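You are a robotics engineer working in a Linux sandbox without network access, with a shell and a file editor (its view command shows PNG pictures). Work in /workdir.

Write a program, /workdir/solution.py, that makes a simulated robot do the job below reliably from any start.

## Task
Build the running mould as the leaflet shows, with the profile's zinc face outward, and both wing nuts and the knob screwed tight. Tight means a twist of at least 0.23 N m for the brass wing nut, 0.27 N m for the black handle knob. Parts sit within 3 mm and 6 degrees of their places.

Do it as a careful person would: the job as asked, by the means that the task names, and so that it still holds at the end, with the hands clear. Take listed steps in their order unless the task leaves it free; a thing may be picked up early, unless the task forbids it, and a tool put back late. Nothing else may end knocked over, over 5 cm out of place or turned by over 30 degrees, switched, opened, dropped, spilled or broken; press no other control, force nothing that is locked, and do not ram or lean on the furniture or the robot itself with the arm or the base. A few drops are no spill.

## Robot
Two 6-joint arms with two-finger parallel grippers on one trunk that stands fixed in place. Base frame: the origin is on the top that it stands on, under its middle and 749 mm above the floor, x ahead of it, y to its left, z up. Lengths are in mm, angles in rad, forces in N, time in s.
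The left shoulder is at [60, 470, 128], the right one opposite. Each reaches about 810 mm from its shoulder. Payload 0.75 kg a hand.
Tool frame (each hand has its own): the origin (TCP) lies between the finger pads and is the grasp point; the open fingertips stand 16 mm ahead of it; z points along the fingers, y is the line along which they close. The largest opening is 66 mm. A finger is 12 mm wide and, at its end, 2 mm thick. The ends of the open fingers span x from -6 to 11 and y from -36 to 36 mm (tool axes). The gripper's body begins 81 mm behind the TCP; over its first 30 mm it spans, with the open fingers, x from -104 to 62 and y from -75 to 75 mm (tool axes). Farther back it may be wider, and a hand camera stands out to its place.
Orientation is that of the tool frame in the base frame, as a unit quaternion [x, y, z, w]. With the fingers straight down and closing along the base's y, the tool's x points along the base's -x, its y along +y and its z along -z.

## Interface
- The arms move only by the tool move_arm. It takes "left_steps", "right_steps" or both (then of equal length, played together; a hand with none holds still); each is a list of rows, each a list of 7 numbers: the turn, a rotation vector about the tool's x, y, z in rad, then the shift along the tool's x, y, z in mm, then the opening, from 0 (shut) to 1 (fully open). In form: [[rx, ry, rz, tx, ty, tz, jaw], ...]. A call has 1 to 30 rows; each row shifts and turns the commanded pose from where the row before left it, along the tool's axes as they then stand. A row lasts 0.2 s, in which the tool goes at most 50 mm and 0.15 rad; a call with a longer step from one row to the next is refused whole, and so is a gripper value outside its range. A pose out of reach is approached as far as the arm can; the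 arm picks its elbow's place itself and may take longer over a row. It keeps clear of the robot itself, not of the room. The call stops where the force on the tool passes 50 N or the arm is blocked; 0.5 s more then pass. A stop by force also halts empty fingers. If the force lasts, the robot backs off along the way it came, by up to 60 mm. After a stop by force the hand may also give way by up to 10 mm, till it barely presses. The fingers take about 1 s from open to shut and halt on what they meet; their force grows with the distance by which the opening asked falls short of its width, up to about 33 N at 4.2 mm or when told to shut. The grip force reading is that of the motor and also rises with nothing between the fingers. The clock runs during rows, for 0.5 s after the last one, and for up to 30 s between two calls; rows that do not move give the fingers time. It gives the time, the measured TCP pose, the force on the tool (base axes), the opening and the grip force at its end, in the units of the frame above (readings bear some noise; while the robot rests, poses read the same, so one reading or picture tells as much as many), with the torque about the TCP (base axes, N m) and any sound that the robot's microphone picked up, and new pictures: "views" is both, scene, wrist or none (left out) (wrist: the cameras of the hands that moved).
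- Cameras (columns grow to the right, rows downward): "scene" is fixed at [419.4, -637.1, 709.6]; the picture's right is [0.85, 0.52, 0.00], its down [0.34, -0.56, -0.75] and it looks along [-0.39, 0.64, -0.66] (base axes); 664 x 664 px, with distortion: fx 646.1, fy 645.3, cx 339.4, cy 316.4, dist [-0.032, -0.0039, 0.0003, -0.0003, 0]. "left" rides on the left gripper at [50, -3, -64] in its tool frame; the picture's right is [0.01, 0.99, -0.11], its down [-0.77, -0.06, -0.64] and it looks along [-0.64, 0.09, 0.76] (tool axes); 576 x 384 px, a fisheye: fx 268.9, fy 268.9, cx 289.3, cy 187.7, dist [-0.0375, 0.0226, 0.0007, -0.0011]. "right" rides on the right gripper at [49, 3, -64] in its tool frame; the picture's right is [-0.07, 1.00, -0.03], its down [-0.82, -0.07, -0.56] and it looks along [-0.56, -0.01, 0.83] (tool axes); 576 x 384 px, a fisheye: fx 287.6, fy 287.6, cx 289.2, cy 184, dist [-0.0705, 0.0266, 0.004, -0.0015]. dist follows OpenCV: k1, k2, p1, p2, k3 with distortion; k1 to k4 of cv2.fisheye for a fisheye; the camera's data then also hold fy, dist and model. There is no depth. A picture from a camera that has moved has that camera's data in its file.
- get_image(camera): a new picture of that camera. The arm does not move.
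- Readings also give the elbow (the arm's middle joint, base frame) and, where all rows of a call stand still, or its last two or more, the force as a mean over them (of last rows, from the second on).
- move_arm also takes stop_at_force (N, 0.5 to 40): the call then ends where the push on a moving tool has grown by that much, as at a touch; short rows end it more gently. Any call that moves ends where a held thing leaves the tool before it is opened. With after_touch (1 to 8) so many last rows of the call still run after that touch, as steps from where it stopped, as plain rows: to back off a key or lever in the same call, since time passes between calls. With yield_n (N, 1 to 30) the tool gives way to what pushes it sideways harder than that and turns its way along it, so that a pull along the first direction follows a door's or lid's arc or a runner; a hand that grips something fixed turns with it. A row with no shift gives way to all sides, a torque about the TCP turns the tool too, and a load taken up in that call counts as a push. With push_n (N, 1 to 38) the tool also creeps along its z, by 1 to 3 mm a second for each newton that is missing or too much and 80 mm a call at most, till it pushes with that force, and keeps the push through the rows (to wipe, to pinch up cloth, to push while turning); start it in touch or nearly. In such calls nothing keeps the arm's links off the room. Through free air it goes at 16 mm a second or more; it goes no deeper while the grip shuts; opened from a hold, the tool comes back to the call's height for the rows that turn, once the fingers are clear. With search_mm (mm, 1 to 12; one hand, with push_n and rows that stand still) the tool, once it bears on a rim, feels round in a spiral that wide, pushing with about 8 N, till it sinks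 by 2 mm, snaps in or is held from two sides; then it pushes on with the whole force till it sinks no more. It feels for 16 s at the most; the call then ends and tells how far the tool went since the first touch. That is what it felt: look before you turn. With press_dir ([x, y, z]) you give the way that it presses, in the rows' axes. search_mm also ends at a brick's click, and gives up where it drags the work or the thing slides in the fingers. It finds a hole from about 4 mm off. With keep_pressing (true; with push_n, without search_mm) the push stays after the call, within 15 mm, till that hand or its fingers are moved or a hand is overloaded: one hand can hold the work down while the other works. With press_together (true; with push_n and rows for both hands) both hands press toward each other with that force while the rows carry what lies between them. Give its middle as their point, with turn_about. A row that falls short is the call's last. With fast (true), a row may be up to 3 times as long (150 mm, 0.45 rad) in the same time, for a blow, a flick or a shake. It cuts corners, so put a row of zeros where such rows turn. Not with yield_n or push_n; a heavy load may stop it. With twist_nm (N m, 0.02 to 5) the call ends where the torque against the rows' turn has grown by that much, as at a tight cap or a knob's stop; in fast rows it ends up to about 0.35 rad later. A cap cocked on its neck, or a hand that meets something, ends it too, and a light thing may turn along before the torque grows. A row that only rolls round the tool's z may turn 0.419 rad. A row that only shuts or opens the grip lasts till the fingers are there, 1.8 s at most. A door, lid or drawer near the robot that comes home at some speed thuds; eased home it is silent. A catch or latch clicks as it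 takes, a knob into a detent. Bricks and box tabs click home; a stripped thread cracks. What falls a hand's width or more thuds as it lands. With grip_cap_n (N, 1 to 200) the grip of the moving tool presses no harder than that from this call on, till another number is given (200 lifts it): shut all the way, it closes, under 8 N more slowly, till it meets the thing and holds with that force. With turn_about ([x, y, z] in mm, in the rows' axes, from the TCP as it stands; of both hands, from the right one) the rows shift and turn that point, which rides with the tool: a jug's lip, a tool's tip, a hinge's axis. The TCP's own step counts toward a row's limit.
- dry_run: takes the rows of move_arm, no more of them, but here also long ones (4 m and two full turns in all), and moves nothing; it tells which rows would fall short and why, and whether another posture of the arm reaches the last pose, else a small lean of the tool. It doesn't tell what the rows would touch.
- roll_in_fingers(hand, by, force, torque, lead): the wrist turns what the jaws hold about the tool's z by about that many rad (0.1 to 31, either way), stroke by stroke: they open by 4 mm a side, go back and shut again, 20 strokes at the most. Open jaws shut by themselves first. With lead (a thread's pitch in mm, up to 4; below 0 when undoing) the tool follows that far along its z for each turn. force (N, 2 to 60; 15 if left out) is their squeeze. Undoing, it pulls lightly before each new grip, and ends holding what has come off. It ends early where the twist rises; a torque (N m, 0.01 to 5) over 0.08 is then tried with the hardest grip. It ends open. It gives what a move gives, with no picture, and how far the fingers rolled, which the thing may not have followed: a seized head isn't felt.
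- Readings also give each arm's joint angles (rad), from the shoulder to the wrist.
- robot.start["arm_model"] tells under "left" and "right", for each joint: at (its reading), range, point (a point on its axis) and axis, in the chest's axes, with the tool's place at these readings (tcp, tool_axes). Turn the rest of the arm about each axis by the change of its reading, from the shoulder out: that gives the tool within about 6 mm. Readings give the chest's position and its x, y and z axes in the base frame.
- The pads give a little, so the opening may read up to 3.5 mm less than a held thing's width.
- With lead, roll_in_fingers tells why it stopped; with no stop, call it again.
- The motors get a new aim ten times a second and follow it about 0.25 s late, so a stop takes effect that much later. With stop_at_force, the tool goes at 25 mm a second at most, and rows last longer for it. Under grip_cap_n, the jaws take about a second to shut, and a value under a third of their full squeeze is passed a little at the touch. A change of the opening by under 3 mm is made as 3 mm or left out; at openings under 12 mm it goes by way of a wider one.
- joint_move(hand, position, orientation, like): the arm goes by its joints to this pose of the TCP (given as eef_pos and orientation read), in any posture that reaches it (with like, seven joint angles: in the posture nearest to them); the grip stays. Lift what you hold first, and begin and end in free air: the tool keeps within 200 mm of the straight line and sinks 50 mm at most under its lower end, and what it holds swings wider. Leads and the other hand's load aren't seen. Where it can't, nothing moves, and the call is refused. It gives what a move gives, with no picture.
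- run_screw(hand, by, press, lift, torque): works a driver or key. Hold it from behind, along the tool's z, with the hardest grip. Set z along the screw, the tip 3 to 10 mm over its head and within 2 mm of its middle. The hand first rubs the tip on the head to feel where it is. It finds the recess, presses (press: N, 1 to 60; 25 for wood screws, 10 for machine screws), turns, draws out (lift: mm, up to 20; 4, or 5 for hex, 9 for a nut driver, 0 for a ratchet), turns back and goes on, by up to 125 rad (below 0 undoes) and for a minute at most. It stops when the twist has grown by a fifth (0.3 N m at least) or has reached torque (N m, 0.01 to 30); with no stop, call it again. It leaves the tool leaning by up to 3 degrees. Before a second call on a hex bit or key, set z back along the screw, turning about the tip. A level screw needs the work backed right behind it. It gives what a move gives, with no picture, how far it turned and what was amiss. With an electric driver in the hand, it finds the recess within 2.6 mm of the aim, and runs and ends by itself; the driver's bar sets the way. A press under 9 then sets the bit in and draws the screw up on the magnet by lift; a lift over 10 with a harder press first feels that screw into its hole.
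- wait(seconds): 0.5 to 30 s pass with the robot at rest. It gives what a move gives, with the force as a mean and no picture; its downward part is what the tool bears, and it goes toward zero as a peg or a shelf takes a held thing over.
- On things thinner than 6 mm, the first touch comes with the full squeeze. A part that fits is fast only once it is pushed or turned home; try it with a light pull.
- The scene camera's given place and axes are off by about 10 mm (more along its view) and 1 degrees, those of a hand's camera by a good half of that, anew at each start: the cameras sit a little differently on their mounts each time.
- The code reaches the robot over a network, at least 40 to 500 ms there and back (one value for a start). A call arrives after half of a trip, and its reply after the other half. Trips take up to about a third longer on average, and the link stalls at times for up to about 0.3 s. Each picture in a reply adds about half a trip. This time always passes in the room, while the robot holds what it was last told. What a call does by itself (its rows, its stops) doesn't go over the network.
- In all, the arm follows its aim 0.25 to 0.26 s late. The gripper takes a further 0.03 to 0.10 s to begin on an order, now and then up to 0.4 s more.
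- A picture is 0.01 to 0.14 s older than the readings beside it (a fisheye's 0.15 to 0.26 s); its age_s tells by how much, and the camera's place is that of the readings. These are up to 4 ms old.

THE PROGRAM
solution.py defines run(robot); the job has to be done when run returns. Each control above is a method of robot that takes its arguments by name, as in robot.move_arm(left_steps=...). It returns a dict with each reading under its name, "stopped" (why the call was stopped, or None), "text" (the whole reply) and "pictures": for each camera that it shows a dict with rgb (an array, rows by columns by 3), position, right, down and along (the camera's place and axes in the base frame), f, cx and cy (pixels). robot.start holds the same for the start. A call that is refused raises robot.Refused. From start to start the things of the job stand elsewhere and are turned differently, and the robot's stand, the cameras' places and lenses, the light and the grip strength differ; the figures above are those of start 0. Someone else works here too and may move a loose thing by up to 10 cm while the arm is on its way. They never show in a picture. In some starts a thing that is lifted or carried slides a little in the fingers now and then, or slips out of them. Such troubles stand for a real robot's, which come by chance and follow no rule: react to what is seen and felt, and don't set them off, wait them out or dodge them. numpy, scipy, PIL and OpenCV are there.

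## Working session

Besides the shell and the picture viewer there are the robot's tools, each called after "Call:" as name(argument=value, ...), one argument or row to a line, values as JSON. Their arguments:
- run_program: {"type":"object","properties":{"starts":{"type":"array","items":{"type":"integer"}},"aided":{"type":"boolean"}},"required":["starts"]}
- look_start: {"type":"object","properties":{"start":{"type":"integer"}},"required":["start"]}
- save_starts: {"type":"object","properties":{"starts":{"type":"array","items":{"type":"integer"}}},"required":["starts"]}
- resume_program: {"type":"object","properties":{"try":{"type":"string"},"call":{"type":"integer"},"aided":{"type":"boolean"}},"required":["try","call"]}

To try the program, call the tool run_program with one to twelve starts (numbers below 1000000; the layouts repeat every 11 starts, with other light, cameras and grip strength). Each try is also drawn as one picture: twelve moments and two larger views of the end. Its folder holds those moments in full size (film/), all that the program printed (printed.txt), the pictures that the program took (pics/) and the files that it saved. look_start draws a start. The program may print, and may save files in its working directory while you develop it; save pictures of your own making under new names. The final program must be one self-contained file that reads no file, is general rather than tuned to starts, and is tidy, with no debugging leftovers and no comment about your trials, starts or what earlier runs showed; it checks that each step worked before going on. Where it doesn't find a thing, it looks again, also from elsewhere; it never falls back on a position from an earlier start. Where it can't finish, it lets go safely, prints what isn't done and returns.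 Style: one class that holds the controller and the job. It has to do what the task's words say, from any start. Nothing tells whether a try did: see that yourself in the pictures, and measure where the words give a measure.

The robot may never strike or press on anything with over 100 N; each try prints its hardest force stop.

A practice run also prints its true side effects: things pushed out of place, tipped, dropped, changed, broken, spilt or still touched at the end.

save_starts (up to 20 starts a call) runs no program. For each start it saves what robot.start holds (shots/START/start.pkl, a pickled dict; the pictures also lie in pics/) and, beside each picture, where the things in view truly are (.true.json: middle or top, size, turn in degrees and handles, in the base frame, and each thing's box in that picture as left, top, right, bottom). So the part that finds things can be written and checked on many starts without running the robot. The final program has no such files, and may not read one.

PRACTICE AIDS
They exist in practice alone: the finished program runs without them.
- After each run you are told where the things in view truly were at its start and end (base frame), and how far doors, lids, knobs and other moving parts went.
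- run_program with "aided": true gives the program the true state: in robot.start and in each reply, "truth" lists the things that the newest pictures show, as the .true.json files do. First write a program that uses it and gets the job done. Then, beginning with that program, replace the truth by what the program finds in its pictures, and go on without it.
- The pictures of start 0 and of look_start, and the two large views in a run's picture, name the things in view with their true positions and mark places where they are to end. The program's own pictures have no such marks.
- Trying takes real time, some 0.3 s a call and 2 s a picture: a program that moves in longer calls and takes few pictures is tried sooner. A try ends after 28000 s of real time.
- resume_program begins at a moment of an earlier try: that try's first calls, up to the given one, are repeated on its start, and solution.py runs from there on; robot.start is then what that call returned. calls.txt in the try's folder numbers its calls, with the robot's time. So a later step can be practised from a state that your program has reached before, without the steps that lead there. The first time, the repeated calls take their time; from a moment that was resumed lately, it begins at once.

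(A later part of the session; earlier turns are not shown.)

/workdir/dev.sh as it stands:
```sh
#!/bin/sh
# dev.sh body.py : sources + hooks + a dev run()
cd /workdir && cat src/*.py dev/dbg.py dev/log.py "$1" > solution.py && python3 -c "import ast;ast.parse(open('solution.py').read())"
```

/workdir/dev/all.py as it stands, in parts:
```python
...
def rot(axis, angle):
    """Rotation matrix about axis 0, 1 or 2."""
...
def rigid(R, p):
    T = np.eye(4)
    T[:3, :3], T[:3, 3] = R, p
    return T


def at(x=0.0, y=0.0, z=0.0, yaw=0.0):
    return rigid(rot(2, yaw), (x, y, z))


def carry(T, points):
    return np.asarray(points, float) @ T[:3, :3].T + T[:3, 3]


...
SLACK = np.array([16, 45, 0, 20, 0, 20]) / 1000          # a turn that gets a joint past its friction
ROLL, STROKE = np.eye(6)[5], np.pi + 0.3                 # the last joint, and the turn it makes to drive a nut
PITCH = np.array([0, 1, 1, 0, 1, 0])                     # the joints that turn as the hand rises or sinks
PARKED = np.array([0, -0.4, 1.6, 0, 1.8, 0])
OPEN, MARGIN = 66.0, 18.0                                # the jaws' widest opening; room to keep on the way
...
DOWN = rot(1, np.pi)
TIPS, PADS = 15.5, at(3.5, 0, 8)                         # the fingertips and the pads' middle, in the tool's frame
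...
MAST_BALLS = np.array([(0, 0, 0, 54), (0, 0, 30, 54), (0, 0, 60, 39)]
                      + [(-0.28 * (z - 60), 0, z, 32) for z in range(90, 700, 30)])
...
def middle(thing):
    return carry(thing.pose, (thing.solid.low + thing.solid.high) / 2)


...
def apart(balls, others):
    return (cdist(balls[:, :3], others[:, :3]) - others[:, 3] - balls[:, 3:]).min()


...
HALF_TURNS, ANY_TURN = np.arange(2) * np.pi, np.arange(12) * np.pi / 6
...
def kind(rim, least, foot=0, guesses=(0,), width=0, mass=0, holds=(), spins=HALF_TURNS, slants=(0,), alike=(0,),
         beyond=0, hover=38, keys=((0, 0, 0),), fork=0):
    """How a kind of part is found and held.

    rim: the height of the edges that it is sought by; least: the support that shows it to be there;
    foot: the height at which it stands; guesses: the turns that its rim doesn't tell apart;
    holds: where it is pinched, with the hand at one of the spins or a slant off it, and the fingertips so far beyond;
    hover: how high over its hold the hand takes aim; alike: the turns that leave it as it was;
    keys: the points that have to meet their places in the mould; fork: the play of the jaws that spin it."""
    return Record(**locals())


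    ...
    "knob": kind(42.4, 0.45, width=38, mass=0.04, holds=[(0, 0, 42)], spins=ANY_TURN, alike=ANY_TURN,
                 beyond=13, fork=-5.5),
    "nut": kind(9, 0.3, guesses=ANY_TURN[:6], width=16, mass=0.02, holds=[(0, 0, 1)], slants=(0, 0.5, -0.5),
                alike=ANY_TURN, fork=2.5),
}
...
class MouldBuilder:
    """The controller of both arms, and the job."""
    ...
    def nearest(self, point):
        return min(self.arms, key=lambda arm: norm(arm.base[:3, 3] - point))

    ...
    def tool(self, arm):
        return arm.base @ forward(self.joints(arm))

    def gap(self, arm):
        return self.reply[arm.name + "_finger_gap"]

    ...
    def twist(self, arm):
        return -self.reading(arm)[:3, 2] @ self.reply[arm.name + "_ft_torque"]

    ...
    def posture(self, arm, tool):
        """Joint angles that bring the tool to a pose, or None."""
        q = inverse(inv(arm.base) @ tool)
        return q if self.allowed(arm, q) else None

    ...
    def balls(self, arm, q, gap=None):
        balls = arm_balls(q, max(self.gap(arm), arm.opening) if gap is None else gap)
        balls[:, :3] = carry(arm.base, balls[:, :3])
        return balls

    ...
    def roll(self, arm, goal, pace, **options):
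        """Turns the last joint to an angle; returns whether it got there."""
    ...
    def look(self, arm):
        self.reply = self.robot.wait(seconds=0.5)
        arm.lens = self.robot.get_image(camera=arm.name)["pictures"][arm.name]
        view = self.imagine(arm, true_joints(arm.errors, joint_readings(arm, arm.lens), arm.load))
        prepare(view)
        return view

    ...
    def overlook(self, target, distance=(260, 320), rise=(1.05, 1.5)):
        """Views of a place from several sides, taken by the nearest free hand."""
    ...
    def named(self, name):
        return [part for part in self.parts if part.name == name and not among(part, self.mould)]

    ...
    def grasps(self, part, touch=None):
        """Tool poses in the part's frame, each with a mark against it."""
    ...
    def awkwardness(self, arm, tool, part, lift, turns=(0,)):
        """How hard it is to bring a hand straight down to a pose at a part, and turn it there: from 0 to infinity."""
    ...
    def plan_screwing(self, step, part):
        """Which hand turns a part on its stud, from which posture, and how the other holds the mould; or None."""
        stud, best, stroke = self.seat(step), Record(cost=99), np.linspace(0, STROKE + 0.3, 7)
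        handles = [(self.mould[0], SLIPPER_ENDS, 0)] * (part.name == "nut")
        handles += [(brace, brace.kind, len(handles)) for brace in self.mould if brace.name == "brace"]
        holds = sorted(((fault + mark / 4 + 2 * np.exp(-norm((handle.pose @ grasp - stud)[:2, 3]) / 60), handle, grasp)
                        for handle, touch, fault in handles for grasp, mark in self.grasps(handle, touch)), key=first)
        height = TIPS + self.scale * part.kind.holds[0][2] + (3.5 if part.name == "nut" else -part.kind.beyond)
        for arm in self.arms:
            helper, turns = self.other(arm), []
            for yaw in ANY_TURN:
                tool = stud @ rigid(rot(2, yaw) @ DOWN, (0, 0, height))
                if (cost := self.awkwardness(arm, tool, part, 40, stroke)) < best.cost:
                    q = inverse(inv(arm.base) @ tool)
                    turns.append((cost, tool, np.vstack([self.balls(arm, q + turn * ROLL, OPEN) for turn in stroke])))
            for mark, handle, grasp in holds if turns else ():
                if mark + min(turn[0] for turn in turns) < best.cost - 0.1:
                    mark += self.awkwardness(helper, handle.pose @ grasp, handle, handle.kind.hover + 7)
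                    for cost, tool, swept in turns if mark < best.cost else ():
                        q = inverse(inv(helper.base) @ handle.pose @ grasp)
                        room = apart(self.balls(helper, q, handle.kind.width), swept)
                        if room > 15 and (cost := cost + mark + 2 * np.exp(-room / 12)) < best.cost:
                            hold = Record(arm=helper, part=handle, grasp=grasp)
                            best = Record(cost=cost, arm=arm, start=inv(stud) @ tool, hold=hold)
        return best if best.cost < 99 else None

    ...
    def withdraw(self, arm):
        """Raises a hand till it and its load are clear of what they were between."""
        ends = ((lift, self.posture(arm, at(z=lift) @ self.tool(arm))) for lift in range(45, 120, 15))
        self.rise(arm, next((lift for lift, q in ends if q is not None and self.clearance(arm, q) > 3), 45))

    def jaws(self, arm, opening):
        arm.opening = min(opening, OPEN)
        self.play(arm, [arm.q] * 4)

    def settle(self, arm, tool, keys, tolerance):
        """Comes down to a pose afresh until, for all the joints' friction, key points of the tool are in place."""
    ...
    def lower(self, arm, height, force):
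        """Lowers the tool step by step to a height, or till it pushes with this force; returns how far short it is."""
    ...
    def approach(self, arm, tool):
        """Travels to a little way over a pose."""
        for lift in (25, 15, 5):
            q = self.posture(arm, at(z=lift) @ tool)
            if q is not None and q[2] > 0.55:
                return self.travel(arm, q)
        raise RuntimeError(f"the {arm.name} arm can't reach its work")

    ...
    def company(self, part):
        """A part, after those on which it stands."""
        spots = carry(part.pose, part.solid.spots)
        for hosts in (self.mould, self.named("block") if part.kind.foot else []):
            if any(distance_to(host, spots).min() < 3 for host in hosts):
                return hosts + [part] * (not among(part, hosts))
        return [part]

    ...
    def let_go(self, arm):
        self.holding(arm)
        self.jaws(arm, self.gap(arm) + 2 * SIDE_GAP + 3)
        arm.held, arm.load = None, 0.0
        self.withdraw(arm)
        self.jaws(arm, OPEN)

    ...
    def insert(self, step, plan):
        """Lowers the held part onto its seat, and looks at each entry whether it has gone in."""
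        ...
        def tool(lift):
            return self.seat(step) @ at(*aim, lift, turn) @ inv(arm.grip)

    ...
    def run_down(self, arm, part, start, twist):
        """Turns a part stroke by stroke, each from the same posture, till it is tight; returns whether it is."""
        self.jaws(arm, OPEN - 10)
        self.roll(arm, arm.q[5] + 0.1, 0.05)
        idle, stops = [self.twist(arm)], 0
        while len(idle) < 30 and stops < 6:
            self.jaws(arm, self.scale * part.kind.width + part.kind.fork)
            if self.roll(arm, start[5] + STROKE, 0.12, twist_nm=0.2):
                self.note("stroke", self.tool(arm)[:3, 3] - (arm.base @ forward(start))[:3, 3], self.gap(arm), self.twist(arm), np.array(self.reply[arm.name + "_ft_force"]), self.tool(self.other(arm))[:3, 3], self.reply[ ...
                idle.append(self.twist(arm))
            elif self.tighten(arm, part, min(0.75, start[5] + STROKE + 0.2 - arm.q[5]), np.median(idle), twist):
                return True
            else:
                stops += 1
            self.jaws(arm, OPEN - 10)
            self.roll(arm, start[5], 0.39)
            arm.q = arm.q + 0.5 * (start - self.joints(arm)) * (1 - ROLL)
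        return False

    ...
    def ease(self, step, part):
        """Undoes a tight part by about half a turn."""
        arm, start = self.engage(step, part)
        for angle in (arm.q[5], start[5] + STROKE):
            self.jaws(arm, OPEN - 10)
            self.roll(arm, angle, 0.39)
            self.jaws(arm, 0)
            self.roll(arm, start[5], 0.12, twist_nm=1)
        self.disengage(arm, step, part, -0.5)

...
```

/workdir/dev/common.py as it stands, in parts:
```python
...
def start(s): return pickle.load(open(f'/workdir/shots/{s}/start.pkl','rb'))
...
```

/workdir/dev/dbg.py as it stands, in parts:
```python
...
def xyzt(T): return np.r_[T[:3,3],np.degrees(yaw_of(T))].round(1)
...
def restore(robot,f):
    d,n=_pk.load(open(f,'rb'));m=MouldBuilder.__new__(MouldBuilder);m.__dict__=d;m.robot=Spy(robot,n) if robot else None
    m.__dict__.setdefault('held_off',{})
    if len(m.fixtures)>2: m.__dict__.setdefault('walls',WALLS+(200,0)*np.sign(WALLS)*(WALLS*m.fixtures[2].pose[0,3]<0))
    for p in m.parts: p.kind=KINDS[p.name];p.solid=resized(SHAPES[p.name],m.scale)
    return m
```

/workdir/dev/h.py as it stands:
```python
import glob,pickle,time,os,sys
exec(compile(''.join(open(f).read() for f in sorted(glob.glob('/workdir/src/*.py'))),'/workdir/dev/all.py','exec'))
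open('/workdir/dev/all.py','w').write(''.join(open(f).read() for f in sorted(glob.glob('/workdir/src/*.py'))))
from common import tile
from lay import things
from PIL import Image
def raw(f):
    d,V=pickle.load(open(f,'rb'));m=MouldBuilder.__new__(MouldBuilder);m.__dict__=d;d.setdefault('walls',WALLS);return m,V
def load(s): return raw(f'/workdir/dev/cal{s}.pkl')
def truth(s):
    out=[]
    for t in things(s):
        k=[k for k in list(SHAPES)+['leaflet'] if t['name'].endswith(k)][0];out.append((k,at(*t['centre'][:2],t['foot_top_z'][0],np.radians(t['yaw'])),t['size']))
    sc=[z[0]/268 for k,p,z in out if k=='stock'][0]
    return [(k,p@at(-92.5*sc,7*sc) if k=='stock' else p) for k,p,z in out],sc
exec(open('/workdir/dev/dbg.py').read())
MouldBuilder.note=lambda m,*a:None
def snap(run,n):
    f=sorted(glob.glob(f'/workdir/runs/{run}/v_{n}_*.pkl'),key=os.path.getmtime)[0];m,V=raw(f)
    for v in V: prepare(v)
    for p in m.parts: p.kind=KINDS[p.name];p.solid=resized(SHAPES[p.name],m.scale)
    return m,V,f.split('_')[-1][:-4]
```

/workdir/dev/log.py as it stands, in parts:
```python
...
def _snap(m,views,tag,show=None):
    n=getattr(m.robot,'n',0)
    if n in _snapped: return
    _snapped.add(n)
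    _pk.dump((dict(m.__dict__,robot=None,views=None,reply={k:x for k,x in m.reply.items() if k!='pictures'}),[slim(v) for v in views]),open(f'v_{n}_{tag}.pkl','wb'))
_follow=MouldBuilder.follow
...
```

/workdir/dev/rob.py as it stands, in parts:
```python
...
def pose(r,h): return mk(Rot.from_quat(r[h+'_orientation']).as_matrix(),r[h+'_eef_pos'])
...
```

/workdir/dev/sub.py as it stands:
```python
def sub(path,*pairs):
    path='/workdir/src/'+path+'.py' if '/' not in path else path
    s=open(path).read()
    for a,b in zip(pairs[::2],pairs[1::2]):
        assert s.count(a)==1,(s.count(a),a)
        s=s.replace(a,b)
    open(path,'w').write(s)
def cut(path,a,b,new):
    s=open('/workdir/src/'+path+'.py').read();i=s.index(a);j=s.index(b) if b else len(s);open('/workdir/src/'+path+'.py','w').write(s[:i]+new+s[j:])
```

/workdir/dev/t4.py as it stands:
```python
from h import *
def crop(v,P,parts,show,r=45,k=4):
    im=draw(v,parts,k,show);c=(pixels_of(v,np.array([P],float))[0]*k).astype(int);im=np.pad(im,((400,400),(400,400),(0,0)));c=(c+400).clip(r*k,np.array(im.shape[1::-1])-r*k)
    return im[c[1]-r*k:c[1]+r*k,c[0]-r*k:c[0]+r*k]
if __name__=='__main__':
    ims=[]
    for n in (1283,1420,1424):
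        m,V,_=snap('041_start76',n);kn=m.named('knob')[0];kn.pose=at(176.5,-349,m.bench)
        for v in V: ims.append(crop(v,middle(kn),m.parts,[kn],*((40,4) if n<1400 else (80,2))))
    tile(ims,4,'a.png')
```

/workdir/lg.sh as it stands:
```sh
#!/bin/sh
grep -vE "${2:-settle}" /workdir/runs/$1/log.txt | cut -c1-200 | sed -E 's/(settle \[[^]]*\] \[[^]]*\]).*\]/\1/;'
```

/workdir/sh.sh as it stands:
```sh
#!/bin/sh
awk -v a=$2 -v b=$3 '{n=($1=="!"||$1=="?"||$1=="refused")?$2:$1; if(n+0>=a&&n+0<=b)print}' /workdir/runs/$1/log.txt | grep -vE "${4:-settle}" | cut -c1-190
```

```bash
cd /workdir && grep -nE "TRUE nut|MISHAP|find nut|relocated|take nut" runs/041_start68/log.txt | head -30; cd dev; cat > n1.py <<'E'
from t4 import *
m=restore(None,'/workdir/runs/041_start68/ck_1008.pkl');MouldBuilder.meets_base=lambda *a:False
nut=m.named('nut')[0];print(xyzt(nut.pose),[ (p.name,xyzt(p.pose)) for p in m.parts if p.name in('block','slipper')])
for arm in m.arms:
  for g,mark in m.grasps(nut):
    T=nut.pose@g;lo=m.posture(arm,at(z=5)@T);hi=m.posture(arm,at(z=60)@T)
    if lo is None or hi is None: continue
    B=[m.balls(arm,q,28)[:-4] for q in(lo,hi)];D=[(cdist(b[:,:3],MAST_BALLS[:,:3])-MAST_BALLS[:,3]-b[:,3:]) for b in B]
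    print(arm.name,'x',T[:3,0],'z',T[:3,2],[('%.0f'%d.min(),*map(int,np.unravel_index(d.argmin(),d.shape))) for d in D])
E
python3 n1.py
```

```text
7:  11 TRUE nut [53.0, -82.0, 7.0] yaw -100.00 tilt 0
8:  11 TRUE nut [-19.0, -173.0, 7.0] yaw -55.00 tilt 0
21:  93 find nut True [49.3 -81.3 -1.6 79.6]
22:  93 find nut True [-23.2 -171.1 -1.6 124.3]
418:  598 MISHAP the brace has slipped out of the fingers
421:  625 relocated slipper [304.3 -30.4 -2.0 160.0]
423:  643 relocated brace [203.3 332.1 -1.7 170.3]
512:  739 TRUE nut [2.0, -80.0, 7.0] yaw -99.00 tilt 0
518:  739 MISHAP the nut isn't where it should be
521:  761 relocated slipper [304.6 -30.2 -2.5 159.9]
529:  777 find nut True [-0.8 -77.7 -1.8 80.7]
530:  777 relocated nut [-0.8 -77.7 -1.8 80.7]
541:  798 TRUE nut [-19.0, -173.0, 52.0] yaw -55.00 tilt 0
546:  798 take nut None right tilt 20.00 0.59
549:  808 TRUE nut [335.0, 56.0, 128.0] yaw 101.00 tilt 1
555:  816 TRUE nut [335.0, 57.0, 119.0] yaw 101.00 tilt 1
577:  845 TRUE nut [336.0, 55.0, 110.0] yaw 98.00 tilt 0
578:  847 TRUE nut [2.0, -80.0, 7.0] yaw -99.00 tilt 0
631:  984 TRUE nut [339.0, 55.0, 105.0] yaw 38.00 tilt 0
640:  1008 MISHAP the high wing nut is out of reach
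642:  1014 MISHAP the high wing nut is out of reach
644:  1020 MISHAP the high wing nut is out of reach
646:  1026 MISHAP the high wing nut is out of reach
648:  1032 MISHAP the high wing nut is out of reach
650:  1038 MISHAP the high wing nut is out of reach
652:  1044 MISHAP the high wing nut is out of reach
654:  1050 MISHAP the high wing nut is out of reach
[ -0.8 -77.7  -1.8  80.7] [('slipper', array([305.5, -30.9,  -1.9, 158.9])), ('block', array([ 134.9, -134.4,   -1.8,   84.9]))]
left x [ 0.33 -0.94 -0.  ] z [-0.  0. -1.] [('-47', 30, 4), ('-56', 30, 6)]
left x [ 0.33 -0.93  0.17] z [ 0.06 -0.16 -0.98] [('-40', 29, 5), ('-47', 29, 6)]
left x [ 0.33 -0.93 -0.17] z [-0.06  0.16 -0.98] [('-53', 30, 5), ('-42', 30, 7)]
left x [ 0.31 -0.89  0.34] z [ 0.11 -0.32 -0.94] [('-63', 32, 7), ('-47', 32, 8)]
left x [ 0.29 -0.82  0.5 ] z [ 0.17 -0.47 -0.87] [('-60', 31, 5), ('-58', 31, 7)]
left x [-0.61 -0.79 -0.  ] z [-0.  0. -1.] [('-17', 38, 7), ('-10', 24, 6)]
left x [-0.61 -0.78  0.17] z [-0.11 -0.14 -0.98] [('-26', 24, 4), ('-24', 22, 5)]
left x [-0.61 -0.78 -0.17] z [ 0.11  0.14 -0.98] [('-38', 37, 7), ('-28', 37, 8)]
left x [-0.58 -0.74  0.34] z [-0.21 -0.27 -0.94] [('-38', 24, 4), ('-41', 22, 5)]
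left x [-0.53 -0.68  0.5 ] z [-0.31 -0.39 -0.87] [('-41', 24, 3), ('-43', 22, 5)]
left x [0.16 0.99 0.  ] z [-0.  0. -1.] [('-20', 26, 3), ('-9', 26, 5)]
left x [ 0.16  0.97 -0.17] z [-0.03 -0.17 -0.98] [('-32', 26, 2), ('-18', 26, 4)]
left x [ 0.15  0.93 -0.34] z [-0.06 -0.34 -0.94] [('-44', 26, 2), ('-23', 26, 4)]
left x [ 0.14  0.85 -0.5 ] z [-0.08 -0.49 -0.87] [('-44', 26, 1), ('-37', 21, 5)]
left x [-0.33  0.94  0.  ] z [-0.  0. -1.] [('-21', 26, 3), ('-21', 26, 5)]
left x [-0.33  0.93 -0.17] z [ 0.06 -0.16 -0.98] [('-32', 38, 7), ('-30', 26, 5)]
left x [-0.31  0.89 -0.34] z [ 0.11 -0.32 -0.94] [('-59', 32, 7), ('-46', 27, 5)]
left x [-0.29  0.82 -0.5 ] z [ 0.17 -0.47 -0.87] [('-61', 31, 5), ('-58', 31, 7)]
left x [0.61 0.79 0.  ] z [-0.  0. -1.] [('-18', 38, 7), ('-7', 38, 9)]
left x [ 0.61  0.78 -0.17] z [-0.11 -0.14 -0.98] [('-20', 25, 4), ('-19', 25, 6)]
left x [ 0.58  0.74 -0.34] z [-0.21 -0.27 -0.94] [('-35', 25, 4), ('-34', 23, 5)]
left x [ 0.53  0.68 -0.5 ] z [-0.31 -0.39 -0.87] [('-39', 25, 3), ('-47', 23, 5)]
right x [-0.16 -0.99 -0.  ] z [-0.  0. -1.] [('-32', 30, 4), ('-17', 30, 6)]
right x [-0.16 -0.97  0.17] z [-0.03 -0.17 -0.98] [('-25', 29, 4), ('-11', 24, 6)]
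right x [-0.16 -0.97 -0.17] z [ 0.03  0.17 -0.98] [('-30', 30, 5), ('-17', 30, 6)]
right x [-0.15 -0.93  0.34] z [-0.06 -0.34 -0.94] [('-31', 28, 4), ('-28', 24, 6)]
right x [-0.15 -0.93 -0.34] z [ 0.06  0.34 -0.94] [('-19', 30, 5), ('-7', 30, 7)]
right x [-0.14 -0.85  0.5 ] z [-0.08 -0.49 -0.87] [('-41', 28, 4), ('-44', 10, 5)]
right x [ 0.33 -0.94 -0.  ] z [-0.  0. -1.] [('-47', 30, 4), ('-56', 30, 6)]
right x [ 0.33 -0.93  0.17] z [ 0.06 -0.16 -0.98] [('-40', 29, 5), ('-47', 29, 6)]
right x [ 0.33 -0.93 -0.17] z [-0.06  0.16 -0.98] [('-53', 30, 5), ('-42', 30, 7)]
right x [ 0.31 -0.89  0.34] z [ 0.11 -0.32 -0.94] [('-63', 32, 7), ('-47', 32, 8)]
right x [ 0.31 -0.89 -0.34] z [-0.11  0.32 -0.94] [('-27', 30, 5), ('-20', 30, 7)]
right x [ 0.29 -0.82  0.5 ] z [ 0.17 -0.47 -0.87] [('-60', 31, 5), ('-58', 31, 7)]
right x [-0.61 -0.79 -0.  ] z [-0.  0. -1.] [('-9', 24, 4), ('-10', 24, 6)]
right x [-0.61 -0.78  0.17] z [-0.11 -0.14 -0.98] [('-26', 24, 4), ('-24', 22, 5)]
right x [-0.61 -0.78 -0.17] z [ 0.11  0.14 -0.98] [('1', 30, 4), ('6', 24, 6)]
right x [-0.58 -0.74  0.34] z [-0.21 -0.27 -0.94] [('-38', 24, 4), ('-41', 22, 5)]
right x [-0.58 -0.74 -0.34] z [ 0.21  0.27 -0.94] [('0', 30, 5), ('13', 30, 6)]
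right x [-0.53 -0.68  0.5 ] z [-0.31 -0.39 -0.87] [('-41', 24, 3), ('-43', 22, 5)]
right x [-0.53 -0.68 -0.5 ] z [ 0.31  0.39 -0.87] [('8', 30, 5), ('16', 30, 7)]
right x [0.16 0.99 0.  ] z [-0.  0. -1.] [('-20', 26, 3), ('-9', 26, 5)]
right x [0.16 0.97 0.17] z [ 0.03  0.17 -0.98] [('-6', 26, 3), ('1', 26, 5)]
right x [ 0.16  0.97 -0.17] z [-0.03 -0.17 -0.98] [('-32', 26, 2), ('-18', 26, 4)]
right x [0.15 0.93 0.34] z [ 0.06  0.34 -0.94] [('10', 26, 3), ('14', 26, 5)]
right x [ 0.15  0.93 -0.34] z [-0.06 -0.34 -0.94] [('-44', 26, 2), ('-23', 26, 4)]
right x [-0.33  0.94  0.  ] z [-0.  0. -1.] [('-21', 26, 3), ('-21', 26, 5)]
right x [-0.33  0.93  0.17] z [-0.06  0.16 -0.98] [('-6', 26, 3), ('-5', 26, 5)]
right x [-0.33  0.93 -0.17] z [ 0.06 -0.16 -0.98] [('-28', 27, 4), ('-30', 26, 5)]
right x [-0.31  0.89  0.34] z [-0.11  0.32 -0.94] [('10', 26, 3), ('12', 26, 5)]
right x [0.61 0.79 0.  ] z [-0.  0. -1.] [('-5', 19, 1), ('-5', 25, 6)]
right x [0.61 0.78 0.17] z [ 0.11  0.14 -0.98] [('3', 18, 1), ('10', 20, 5)]
right x [ 0.61  0.78 -0.17] z [-0.11 -0.14 -0.98] [('-20', 25, 4), ('-19', 25, 6)]
right x [0.58 0.74 0.34] z [ 0.21  0.27 -0.94] [('9', 16, 1), ('19', 12, 1)]
right x [ 0.58  0.74 -0.34] z [-0.21 -0.27 -0.94] [('-35', 25, 4), ('-34', 23, 5)]
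right x [0.53 0.68 0.5 ] z [ 0.31  0.39 -0.87] [('12', 12, 0), ('20', 12, 1)]
right x [ 0.53  0.68 -0.5 ] z [-0.31 -0.39 -0.87] [('-39', 25, 3), ('-47', 23, 5)]
```

View /workdir/runs/041_start68/film/11_1492s.png

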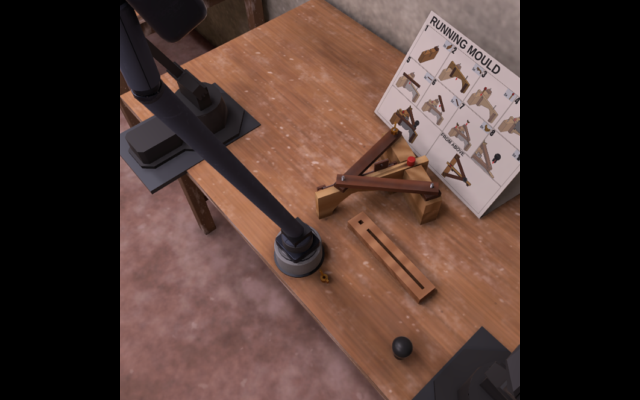

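```bash
cd /workdir && for r in runs/0{26,29,31,37,38,41}_*; do x=$(grep MISHAP $r/log.txt | awk '{$1="";$2="";print}' | uniq -c | sed 's/  */ /g' | tr '\n' ';' | cut -c1-200); [ -n "$x" ] && echo "${r#runs/} $x"; done; ./sh.sh 041_start76 1395 1460 'settle|lower' | head -40; grep -n "TRUE knob" runs/041_start76/log.txt; sed -n '1418,1428p' runs/041_start76/calls.txt | cut -c1-150
```

```text
029_start22  1 the brace isn't where it should be; 8 no hand can move a part that has to be moved;
029_start23  1 the nut isn't where it should be;
029_start25  1 the stock doesn't show over the mould; 1 the left arm was stopped on its way; 7 the plate is nowhere to be seen;
029_start28  8 no hand can move a part that has to be moved;
029_start29  1 the left arm can't reach its work;
029_start30  1 the right hand doesn't get to its place; 1 the right arm was stopped; 1 the right arm was stopped on its way; 1 the part has slipped out of the fingers; 1 the knob doesn't go in;
029_start31  1 the knob doesn't show over the mould; 7 the knob is nowhere to be seen;
031_start33  1 the profile plate doesn't show over the mould;
031_start34  1 the profile plate doesn't show over the mould; 1 the left arm was stopped;
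031_start35  1 the part has slipped out of the fingers;
031_start38  1 the right arm was stopped on its way;
031_start39  1 the plate isn't where it should be;
031_start43  1 the plate isn't where it should be;
037_start44  1 the nut isn't where it should be;
037_start46  1 the left arm was stopped on its way;
037_start48  1 the plate isn't where it should be;
037_start49  8 no hand can move a part that has to be moved;
038_start55  3 the brace isn't where it should be; 1 the nut isn't where it should be;
038_start58  1 the brace isn't where it should be;
038_start60  1 the brace has slipped out of the fingers; 3 the fingers don't get round the nut;
038_start62  1 the knob isn't screwed tight; 7 the hands have no room to screw the knob;
038_start63  1 the nut isn't where it should be; 1 the right arm was stopped on its way;
041_start68  1 the brace has slipped out of the fingers; 1 the nut isn't where it should be; 8 the high wing nut is out of reach;
041_start70  1 the plate isn't where it should be;
041_start72  1 the nut isn't where it should be;
041_start74  1 the stock has slipped out of the fingers;
041_start75  1 the knob doesn't go in; 1 the hands have no room to screw the knob; 6 the knob is nowhere to be seen;
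041_start76  1 the knob isn't where it should be; 3 the knob is nowhere to be seen; 1 the fingers don't hold the knob; 2 the knob is nowhere to be seen; 1 the knob isn't where it should be;
  1396 follow slipper 4 0.86 [0.1 0.2 -0.1 0.0 -0.0 -0.0]
  1396 relocated slipper [200.0 46.8 -0.9 -79.4]
  1414 follow knob 4 0.49 [-0.7 -2.9 -0.5 0.0 -0.0 0.0]
  1414 follow knob 4 0.51 [0.7 2.4 -0.5 -0.0 0.0 0.0]
  1414 follow knob 4 -0.03 [-1.5 1.2 -0.0 -0.0 -0.0 -0.0]
  1414 follow knob 4 0.14 [1.4 -3.4 -0.1 0.0 0.0 0.0]
  1414 follow knob 4 0.00 [0.0 0.0 0.0 0.0 0.0 0.0]
  1414 follow knob 4 0.16 [-1.2 4.2 -0.2 -0.0 -0.0 -0.0]
  1414 follow knob 4 0.27 [-1.7 -1.7 0.0 0.0 0.0 -0.0]
  1414 find knob True [175.7 -349.4 -1.3 0.0]
  1414 relocated knob [175.7 -349.4 -1.3 0.0]
  1420 follow knob 1 0.38 [-0.4 -0.0 -0.5 -0.0 -0.0 0.0]
  1420 follow knob 1 0.41 [-0.4 -0.0 -0.5 -0.0 -0.0 0.2]
  1420 follow knob 1 0.41 [-0.4 -0.0 -0.5 -0.0 -0.0 0.2]
  1420 follow knob 1 0.42 [-0.5 0.0 -0.5 -0.0 -0.0 1.0]
  1420 follow knob 1 0.42 [-0.5 0.0 -0.5 -0.0 -0.0 1.0]
  1424 follow knob 1 0.38 [0.0 0.4 -0.1 0.0 -0.0 0.0]
  1424 follow knob 1 0.41 [-3.9 -6.8 -0.7 0.0 -0.0 -0.0]
  1424 follow knob 1 0.41 [-3.4 -7.1 -0.7 0.0 -0.0 0.0]
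  1424 follow knob 1 0.40 [-3.4 -7.1 -0.5 0.0 -0.0 0.6]
  1424 follow knob 1 0.41 [-3.3 -7.2 -0.5 0.0 -0.0 -0.0]
  1435 grip 25.70 37.98 33.20
  1435 MISHAP the fingers don't hold the knob
  1435 == checkpoint mishap t 2219.00 cpu 131
  1460 follow slipper 4 0.86 [-0.5 -0.0 -0.3 0.0 -0.1 0.0]
  1460 relocated slipper [199.8 47.3 -1.1 -79.4]
9:  10 TRUE knob [113.0, -295.0, 27.0] yaw -41.00 tilt 0
622:  982 TRUE knob [178.0, -349.0, 27.0] yaw 140.00 tilt 180
1418 2202.7 s joint_move
1419 2203.8 s wait
1420 2203.9 s get_image
1421 2205.1 s joint_move
1422 2206.0 s joint_move
1423 2207.1 s wait
1424 2207.2 s get_image
1425 2208.4 s joint_move
1426 2209.3 s joint_move
1427 2211.3 s move_arm
1428 2212.1 s joint_move
```

```bash
cd /workdir && python3 - <<'E'
import sys;sys.path.insert(0,'dev')
from sub import *
sub('01_geom',"""ROLL, STROKE = np.eye(6)[5], np.pi + 0.3                 # the last joint, and the turn it makes to drive a nut
""","""ROLL = np.eye(6)[5]                                      # the last joint
""")
sub('05_job',"keys=((0, 0, 0),), fork=0):","keys=((0, 0, 0),), fork=0, stroke=0):",
"""    keys: the points that have to meet their places in the mould; fork: the play of the jaws that spin it.\"\"\"""",
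"""    keys: the points that have to meet their places in the mould;
    fork: the play of the jaws that spin it; stroke: how far they turn at a time.\"\"\"""",
"beyond=13, fork=-5.5)","beyond=13, fork=-5.5, stroke=2.5)","alike=ANY_TURN, fork=2.5)","alike=ANY_TURN, fork=2.5, stroke=np.pi + 0.3)")
sub('12_plan',"np.linspace(0, STROKE + 0.3, 7)","np.linspace(0, part.kind.stroke + 0.3, 13)",
"""                    turns.append((cost, tool, np.vstack([self.balls(arm, q + turn * ROLL, OPEN) for turn in stroke])))
""","""                    swept = np.vstack([self.balls(arm, q + turn * ROLL, OPEN) for turn in stroke])
                    turns.append((cost + 3 * np.exp((12 - apart(swept, MAST_BALLS)) / 6), tool, swept))
""")
sub('13_hand',"""        idle, stops = [self.twist(arm)], 0
        while len(idle) < 30 and stops < 6:""","""        idle, stops, end = [self.twist(arm)], 0, start[5] + part.kind.stroke
        while len(idle) < 40 and stops < 6:""","self.roll(arm, start[5] + STROKE, 0.12","self.roll(arm, end, 0.12","start[5] + STROKE + 0.2 - arm.q[5]","end + 0.2 - arm.q[5]",
"(arm.q[5], start[5] + STROKE)","(arm.q[5], start[5] + part.kind.stroke)",
"        spots = carry(part.pose, part.solid.spots)\n","        spots = carry(part.pose, [*part.solid.spots, *self.scale * np.array(part.kind.keys)])\n")
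E
grep -n -B12 -A3 "slipped" runs/029_start30/log.txt | grep -vE "settle|lower" | cut -c1-150 | head -20;  grep -n -B8 -A3 "slipped" runs/031_start35/log.txt | grep -vE "settle|lower" | cut -c1-150 | head; cat dev/r2.py dev/r3.py; for s in 66 70 72 76; do grep -h "checkpoint set_up" runs/041_start$s/log.txt; grep -m1 "TRUE knob" runs/041_start$s/log.txt; done
```

```text
504-   ? 600 joint_move stops so far: 1, the hardest at 50 N
506-   ? 601 joint_move stops so far: 1, the hardest at 50 N
508-   ? 602 joint_move stops so far: 1, the hardest at 50 N
510-   ? 603 joint_move stops so far: 1, the hardest at 50 N
512-   ? 604 move_arm stops so far: 1, the hardest at 50 N
513-  604 grip 3.80 4.82 33.00
514-   ! 605 move_arm stopped in row 7 (left hand): the held thing left the tool; the commanded pose is now the measured one
515-   ? 605 move_arm stops so far: 1, the hardest at 50 N
516:  605 MISHAP the part has slipped out of the fingers
517-  605 == checkpoint mishap t 700.70 cpu 138
518-   ? 606 joint_move stops so far: 1, the hardest at 50 N
519-   ? 607 move_arm stops so far: 1, the hardest at 50 N
240-  369 grip 3.90 5.02 30.70
241-   ! 370 move_arm stopped in row 8 (right hand): the held thing left the tool; the commanded pose is now the measured one
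242:  370 MISHAP the part has slipped out of the fingers
243-  370 == checkpoint mishap t 542.70 cpu 95
244-  397 follow slipper 4 0.92 [0.2 0.2 -0.3 -0.0 0.1 -0.0]
245-  397 relocated slipper [304.9 -28.1 -2.0 160.1]
def run(robot):
    m=restore(robot,'/workdir/runs/031_start42/ck_629.pkl')
    try:
        step=STEPS[5];nut=m.errand.part
        for k in range(4):
            m.square_up(nut);m.screw(step,nut);m.note('AFTER',float(m.skew(nut)),xyzt(nut.pose),[t['yaw'] for t in m.robot.truth if 'nut' in t['name']])
            if k<3: m.ease(step,nut);m.look(m.arms[0]);m.note('EASED',xyzt(nut.pose),[t['yaw'] for t in m.robot.truth if 'nut' in t['name']])
    except Exception:
        import traceback;t=traceback.format_exc();print(t.splitlines()[-1]);open('err.txt','w').write(t)
def run(robot):
    m=restore(robot,'/workdir/runs/038_start58/ck_1177.pkl')
    try:
        step=STEPS[7];knob=m.errand.part
        def tr(arm,pic=False):
            if pic: m.robot.get_image(camera=arm.name)
            t=[t for t in m.robot.truth if 'knob' in t['name']]
            if not t: return 'none'
            t=t[0];return 'yaw %.1f hand %.1f in tool %s gap %.1f tw %.2f F %s'%(t['yaw'],np.degrees(yaw_of(m.tool(arm))),_fmt(carry(inv(m.tool(arm)),t['centre'])),m.gap(arm),m.twist(arm),_fmt(np.array(m.reply[arm.name+'_ft_force'])@m.tool(arm)[:3,:3]))
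        def probe(arm,n,d,lim,about=None):
            m.jaws(arm,0);m.note('shut',tr(arm,True))
            for k in range(n):
                if about is None: m.roll(arm,arm.q[5]+d,0.1)
                else: m.play(arm,[inverse(forward(arm.q)@at(about)@at(yaw=d)@at(-about))])
                m.note('p',tr(arm,k%8==7))
                if abs(m.twist(arm))>lim: break
            m.note('end',tr(arm,True))
            m.jaws(arm,OPEN-10);m.note('open',tr(arm,True))
        def tighten(arm,end,idle,twist):
            m.note('idle',float(idle));m.note(m.robot.truth);probe(arm,40,.04,.62);return True
        MouldBuilder.tighten=lambda s,*a:tighten(*a)
        arm,start=m.engage(step,knob)
        m.run_down(arm,knob,start,step.twist)
        def back(to):
            m.roll(arm,to,.39)
            for k in range(2):
                arm.q=arm.q+0.5*(start-m.joints(arm))*(1-ROLL);m.hop(arm,arm.q)
        back(start[5]);m.note('RETIGHTEN');probe(arm,14,.012,.62)
        back(start[5]+3);m.note('LOOSEN');probe(arm,24,-.08,1)
        back(start[5]);m.note('CENTRED')
        m.hop(arm,inverse(forward(arm.q)@at(-4.5)))
        probe(arm,60,.04,.75,4.5)
        m.disengage(arm,step,knob,0)
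    except Exception:
        import traceback;t=traceback.format_exc();print(t.splitlines()[-1]);open('err.txt','w').write(t)
  92 == checkpoint set_up t 135.20 cpu 42
  10 TRUE knob [168.0, 293.0, 20.0] yaw 81.00 tilt 0
  92 == checkpoint set_up t 138.40 cpu 42
  10 TRUE knob [38.0, -285.0, 23.0] yaw -61.00 tilt 0
  92 == checkpoint set_up t 172.70 cpu 44
  10 TRUE knob [239.0, 321.0, 23.0] yaw 120.00 tilt 0
  92 == checkpoint set_up t 139.20 cpu 41
  10 TRUE knob [113.0, -295.0, 27.0] yaw -41.00 tilt 0
```

```bash
cd /workdir && cat > dev/r4.py <<'E'
def run(robot):
    m=restore(robot,'/workdir/runs/041_start72/ck_92.pkl')
    try:
        knob=m.named('knob')[0];home=knob.pose;arm=m.nearest(middle(knob));s=m.scale
        def true(): return [t for t in m.robot.truth if 'knob' in t['name']]
        def locate(k):
            V=m.overlook(middle(knob),(200,260));t=true()[0];R=[]
            for a in np.arange(18)*np.pi/9:
                knob.pose=rigid(rot(2,a)@rot(1,np.radians(t['tilt'])),t['centre'])@at(z=-27.5*s)
                b=Record(parts=[knob],pivot=at(*t['centre']),step=np.zeros(6),spread=np.array([3,3,2,.1,.1,.1]))
                R.append((_follow(m,V,b),knob.pose))
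            r,knob.pose=max(R,key=first);m.note('LOC',float(r),t,knob.pose[:3,2],carry(knob.pose,(0,0,42*s)));_snap(m,V,'loc')
        def pick(tilt):
            c=carry(knob.pose,(0,0,42*s));ax=knob.pose[:3,2];opts=[]
            for a in (ANY_TURN if abs(ax[2])>.99 else np.arctan2(ax[1],ax[0])+HALF_TURNS):
              for sg in(1,-1):
                T=rigid(rot(2,a)@DOWN@rot(1,sg*tilt),c)@at(-3.5,0,8-TIPS)
                for b in ANY_TURN:
                    U=rigid(rot(2,b)@DOWN@rot(1,-sg*tilt),(200,300,m.bench+20))@at(-3.5,0,8-TIPS)
                    opts.append((m.awkwardness(arm,T,knob,60)+m.awkwardness(arm,U,knob,60),T,U))
            cost,T,U=min(opts,key=first);m.note('cost',float(cost))
            m.approach(arm,at(z=45)@T);m.settle(arm,at(z=45)@T,[(0,0,TIPS)],1);m.lower(arm,T[2,3],6);m.jaws(arm,0);m.note('gap',m.gap(arm))
            arm.held,arm.grip=knob,inv(m.tool(arm))@knob.pose;m.withdraw(arm);return U
        for k,(tilt,drop) in enumerate([(.65,2),(.4,2),(0,30),(.6,2),(.6,25),(.3,40)]):
            U=pick(tilt);low=carry(U@arm.grip,knob.solid.points)[:,2].min()-m.bench;U=at(z=drop-low)@U
            m.approach(arm,at(z=15)@U);m.lower(arm,U[2,3],6);m.look(arm);m.note('HELD',true());m.let_go(arm)
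            for _ in range(2): m.look(arm);m.note('FREE',true());m.reply=m.robot.wait(seconds=3)
            locate(k)
    except Exception:
        import traceback;t=traceback.format_exc();print(t.splitlines()[-1]);open('err.txt','w').write(t)
E
./dev.sh dev/r4.py
```

```text
(no output)
```

Call:
resume_program(
  try="041_start72",
  call=92,
  aided=true,
)

```text
start 72: the program ran to its end; ended at 676 s after 276 calls; force stops 0; side effects: horse knob on the floor; picture: runs/042_start72/film.png
truly, at the start (base frame, mm): slotted beech slipper middle [53.0, -131.0, 57.0], turned 110.0 degrees; notched pine stock middle [-66.0, 218.0, 57.0], turned 115.0 degrees; zinc profile plate middle [81.0, 233.0, 54.0], turned -98.0 degrees; red-headed locking pin middle [66.0, 120.0, 37.0], turned 62.0 degrees; dark wooden brace middle [51.0, -254.0, 1.0], turned -179.0 degrees; dark wooden brace middle [-3.0, -334.0, 1.0], turned -179.0 degrees; brass wing nut middle [214.0, 46.0, 5.0], turned 91.0 degrees; brass wing nut middle [192.0, 183.0, 5.0], turned 71.0 degrees; black handle knob middle [239.0, 321.0, 23.0], turned 120.0 degrees; slotted wooden block middle [79.0, 218.0, 7.0], turned 82.0 degrees
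truly, at the end (base frame, mm): slotted beech slipper middle [53.0, -131.0, 57.0], turned 110.0 degrees; notched pine stock middle [-66.0, 218.0, 57.0], turned 115.0 degrees; zinc profile plate middle [81.0, 233.0, 54.0], turned -98.0 degrees; red-headed locking pin middle [66.0, 120.0, 37.0], turned 63.0 degrees; dark wooden brace middle [51.0, -254.0, 1.0], turned -179.0 degrees; brass wing nut middle [214.0, 46.0, 5.0], turned 91.0 degrees; brass wing nut middle [192.0, 183.0, 5.0], turned 71.0 degrees; black handle knob middle [1125.0, 642.0, -728.0], turned -12.0 degrees; slotted wooden block middle [79.0, 218.0, 7.0], turned 82.0 degrees
RuntimeError: the left arm can't reach its work
```

```bash
cd /workdir && ./lg.sh 042_start72 'settle|lower|TRUE' | cut -c1-260; grep -E "LOC|FREE|HELD" runs/042_start72/log.txt | sed -E "s/'name': '[a-z ]*', //" | cut -c1-330
```

```text
  92 cost 0.00
  109 gap 37.20
  122 HELD [{'name': 'black handle knob', 'centre': [193.0, 290.0, 14.0], 'size': [39.0, 39.0, 57.0], 'yaw': -51.0, 'tilt': 75, 'foot_top_z': [-19.0, 48.0]}]
  127 FREE [{'name': 'black handle knob', 'centre': [192.0, 291.0, 12.0], 'size': [39.0, 39.0, 57.0], 'yaw': -55.0, 'tilt': 79, 'foot_top_z': [-19.0, 43.0]}]
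  130 FREE [{'name': 'black handle knob', 'centre': [192.0, 291.0, 12.0], 'size': [39.0, 39.0, 57.0], 'yaw': -55.0, 'tilt': 79, 'foot_top_z': [-19.0, 43.0]}]
  150 LOC 0.95 {'name': 'black handle knob', 'centre': [192.0, 291.0, 12.0], 'size': [39.0, 39.0, 57.0], 'yaw': -55.0, 'tilt': 79, 'foot_top_z': [-19.0, 43.0]} [0.8 0.5 0.2] [202.1 301.2 14.8]
  150 cost 0.00
  164 gap 37.20
  178 HELD [{'name': 'black handle knob', 'centre': [210.0, 302.0, 26.0], 'size': [39.0, 39.0, 57.0], 'yaw': 142.0, 'tilt': 33, 'foot_top_z': [-12.0, 64.0]}]
  183 FREE [{'name': 'black handle knob', 'centre': [213.0, 299.0, 12.0], 'size': [39.0, 39.0, 57.0], 'yaw': 124.0, 'tilt': 79, 'foot_top_z': [-16.0, 41.0]}]
  186 FREE [{'name': 'black handle knob', 'centre': [213.0, 299.0, 12.0], 'size': [39.0, 39.0, 57.0], 'yaw': 124.0, 'tilt': 79, 'foot_top_z': [-16.0, 41.0]}]
  205 LOC 1.00 {'name': 'black handle knob', 'centre': [213.0, 299.0, 12.0], 'size': [39.0, 39.0, 57.0], 'yaw': 124.0, 'tilt': 79, 'foot_top_z': [-16.0, 41.0]} [-0.8 -0.5 0.2] [198.8 293.8 14.2]
  205 cost 0.00
  219 gap 37.20
  233 HELD [{'name': 'black handle knob', 'centre': [213.0, 306.0, 41.0], 'size': [39.0, 39.0, 57.0], 'yaw': 122.0, 'tilt': 79, 'foot_top_z': [13.0, 69.0]}]
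  238 FREE [{'name': 'black handle knob', 'centre': [137.0, 204.0, 12.0], 'size': [39.0, 39.0, 57.0], 'yaw': -96.0, 'tilt': 79, 'foot_top_z': [-19.0, 44.0]}]
  241 FREE [{'name': 'black handle knob', 'centre': [137.0, 204.0, 12.0], 'size': [39.0, 39.0, 57.0], 'yaw': -96.0, 'tilt': 79, 'foot_top_z': [-19.0, 44.0]}]
  261 LOC 0.89 {'name': 'black handle knob', 'centre': [137.0, 204.0, 12.0], 'size': [39.0, 39.0, 57.0], 'yaw': -96.0, 'tilt': 79, 'foot_top_z': [-19.0, 44.0]} [0.9 -0.4 0.2] [148.1 200.1 14.2]
  261 cost 0.00
  276 gap 37.40
  289 HELD [{'name': 'black handle knob', 'centre': [207.0, 299.0, 26.0], 'size': [39.0, 39.0, 57.0], 'yaw': -177.0, 'tilt': 11, 'foot_top_z': [-7.0, 59.0]}]
  294 FREE [{'name': 'black handle knob', 'centre': [211.0, 301.0, 23.0], 'size': [39.0, 39.0, 57.0], 'yaw': -177.0, 'tilt': 0, 'foot_top_z': [-5.0, 52.0]}]
  297 FREE [{'name': 'black handle knob', 'centre': [211.0, 301.0, 23.0], 'size': [39.0, 39.0, 57.0], 'yaw': -177.0, 'tilt': 0, 'foot_top_z': [-5.0, 52.0]}]
  315 LOC 1.20 {'name': 'black handle knob', 'centre': [211.0, 301.0, 23.0], 'size': [39.0, 39.0, 57.0], 'yaw': -177.0, 'tilt': 0, 'foot_top_z': [-5.0, 52.0]} [0.0 -0.0 1.0] [209.1 303.7 36.8]
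  315 cost 0.00
  329 gap 37.40
  342 HELD [{'name': 'black handle knob', 'centre': [193.0, 291.0, 40.0], 'size': [39.0, 39.0, 57.0], 'yaw': 40.0, 'tilt': 69, 'foot_top_z': [10.0, 70.0]}]
   ? 343 move_arm heard: thud, thud, thud
   ? 344 move_arm heard: thud
  347 FREE [{'name': 'black handle knob', 'centre': [1125.0, 642.0, -728.0], 'size': [39.0, 39.0, 57.0], 'yaw': -12.0, 'tilt': 79, 'foot_top_z': [-755.0, -701.0]}]
  350 FREE [{'name': 'black handle knob', 'centre': [1125.0, 642.0, -728.0], 'size': [39.0, 39.0, 57.0], 'yaw': -12.0, 'tilt': 79, 'foot_top_z': [-755.0, -701.0]}]
  368 LOC 0.99 {'name': 'black handle knob', 'centre': [1125.0, 642.0, -728.0], 'size': [39.0, 39.0, 57.0], 'yaw': -12.0, 'tilt': 79, 'foot_top_z': [-755.0, -701.0]} [-0.8 -0.5 0.3] [1110.6 641.7 -724
  368 cost inf
  122 HELD [{'centre': [193.0, 290.0, 14.0], 'size': [39.0, 39.0, 57.0], 'yaw': -51.0, 'tilt': 75, 'foot_top_z': [-19.0, 48.0]}]
  127 FREE [{'centre': [192.0, 291.0, 12.0], 'size': [39.0, 39.0, 57.0], 'yaw': -55.0, 'tilt': 79, 'foot_top_z': [-19.0, 43.0]}]
  130 FREE [{'centre': [192.0, 291.0, 12.0], 'size': [39.0, 39.0, 57.0], 'yaw': -55.0, 'tilt': 79, 'foot_top_z': [-19.0, 43.0]}]
  150 LOC 0.95 {'centre': [192.0, 291.0, 12.0], 'size': [39.0, 39.0, 57.0], 'yaw': -55.0, 'tilt': 79, 'foot_top_z': [-19.0, 43.0]} [0.8 0.5 0.2] [202.1 301.2 14.8]
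  178 HELD [{'centre': [210.0, 302.0, 26.0], 'size': [39.0, 39.0, 57.0], 'yaw': 142.0, 'tilt': 33, 'foot_top_z': [-12.0, 64.0]}]
  183 FREE [{'centre': [213.0, 299.0, 12.0], 'size': [39.0, 39.0, 57.0], 'yaw': 124.0, 'tilt': 79, 'foot_top_z': [-16.0, 41.0]}]
  186 FREE [{'centre': [213.0, 299.0, 12.0], 'size': [39.0, 39.0, 57.0], 'yaw': 124.0, 'tilt': 79, 'foot_top_z': [-16.0, 41.0]}]
  205 LOC 1.00 {'centre': [213.0, 299.0, 12.0], 'size': [39.0, 39.0, 57.0], 'yaw': 124.0, 'tilt': 79, 'foot_top_z': [-16.0, 41.0]} [-0.8 -0.5 0.2] [198.8 293.8 14.2]
  233 HELD [{'centre': [213.0, 306.0, 41.0], 'size': [39.0, 39.0, 57.0], 'yaw': 122.0, 'tilt': 79, 'foot_top_z': [13.0, 69.0]}]
  238 FREE [{'centre': [137.0, 204.0, 12.0], 'size': [39.0, 39.0, 57.0], 'yaw': -96.0, 'tilt': 79, 'foot_top_z': [-19.0, 44.0]}]
  241 FREE [{'centre': [137.0, 204.0, 12.0], 'size': [39.0, 39.0, 57.0], 'yaw': -96.0, 'tilt': 79, 'foot_top_z': [-19.0, 44.0]}]
  261 LOC 0.89 {'centre': [137.0, 204.0, 12.0], 'size': [39.0, 39.0, 57.0], 'yaw': -96.0, 'tilt': 79, 'foot_top_z': [-19.0, 44.0]} [0.9 -0.4 0.2] [148.1 200.1 14.2]
  289 HELD [{'centre': [207.0, 299.0, 26.0], 'size': [39.0, 39.0, 57.0], 'yaw': -177.0, 'tilt': 11, 'foot_top_z': [-7.0, 59.0]}]
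  294 FREE [{'centre': [211.0, 301.0, 23.0], 'size': [39.0, 39.0, 57.0], 'yaw': -177.0, 'tilt': 0, 'foot_top_z': [-5.0, 52.0]}]
  297 FREE [{'centre': [211.0, 301.0, 23.0], 'size': [39.0, 39.0, 57.0], 'yaw': -177.0, 'tilt': 0, 'foot_top_z': [-5.0, 52.0]}]
  315 LOC 1.20 {'centre': [211.0, 301.0, 23.0], 'size': [39.0, 39.0, 57.0], 'yaw': -177.0, 'tilt': 0, 'foot_top_z': [-5.0, 52.0]} [0.0 -0.0 1.0] [209.1 303.7 36.8]
  342 HELD [{'centre': [193.0, 291.0, 40.0], 'size': [39.0, 39.0, 57.0], 'yaw': 40.0, 'tilt': 69, 'foot_top_z': [10.0, 70.0]}]
  347 FREE [{'centre': [1125.0, 642.0, -728.0], 'size': [39.0, 39.0, 57.0], 'yaw': -12.0, 'tilt': 79, 'foot_top_z': [-755.0, -701.0]}]
  350 FREE [{'centre': [1125.0, 642.0, -728.0], 'size': [39.0, 39.0, 57.0], 'yaw': -12.0, 'tilt': 79, 'foot_top_z': [-755.0, -701.0]}]
  368 LOC 0.99 {'centre': [1125.0, 642.0, -728.0], 'size': [39.0, 39.0, 57.0], 'yaw': -12.0, 'tilt': 79, 'foot_top_z': [-755.0, -701.0]} [-0.8 -0.5 0.3] [1110.6 641.7 -724.2]
```

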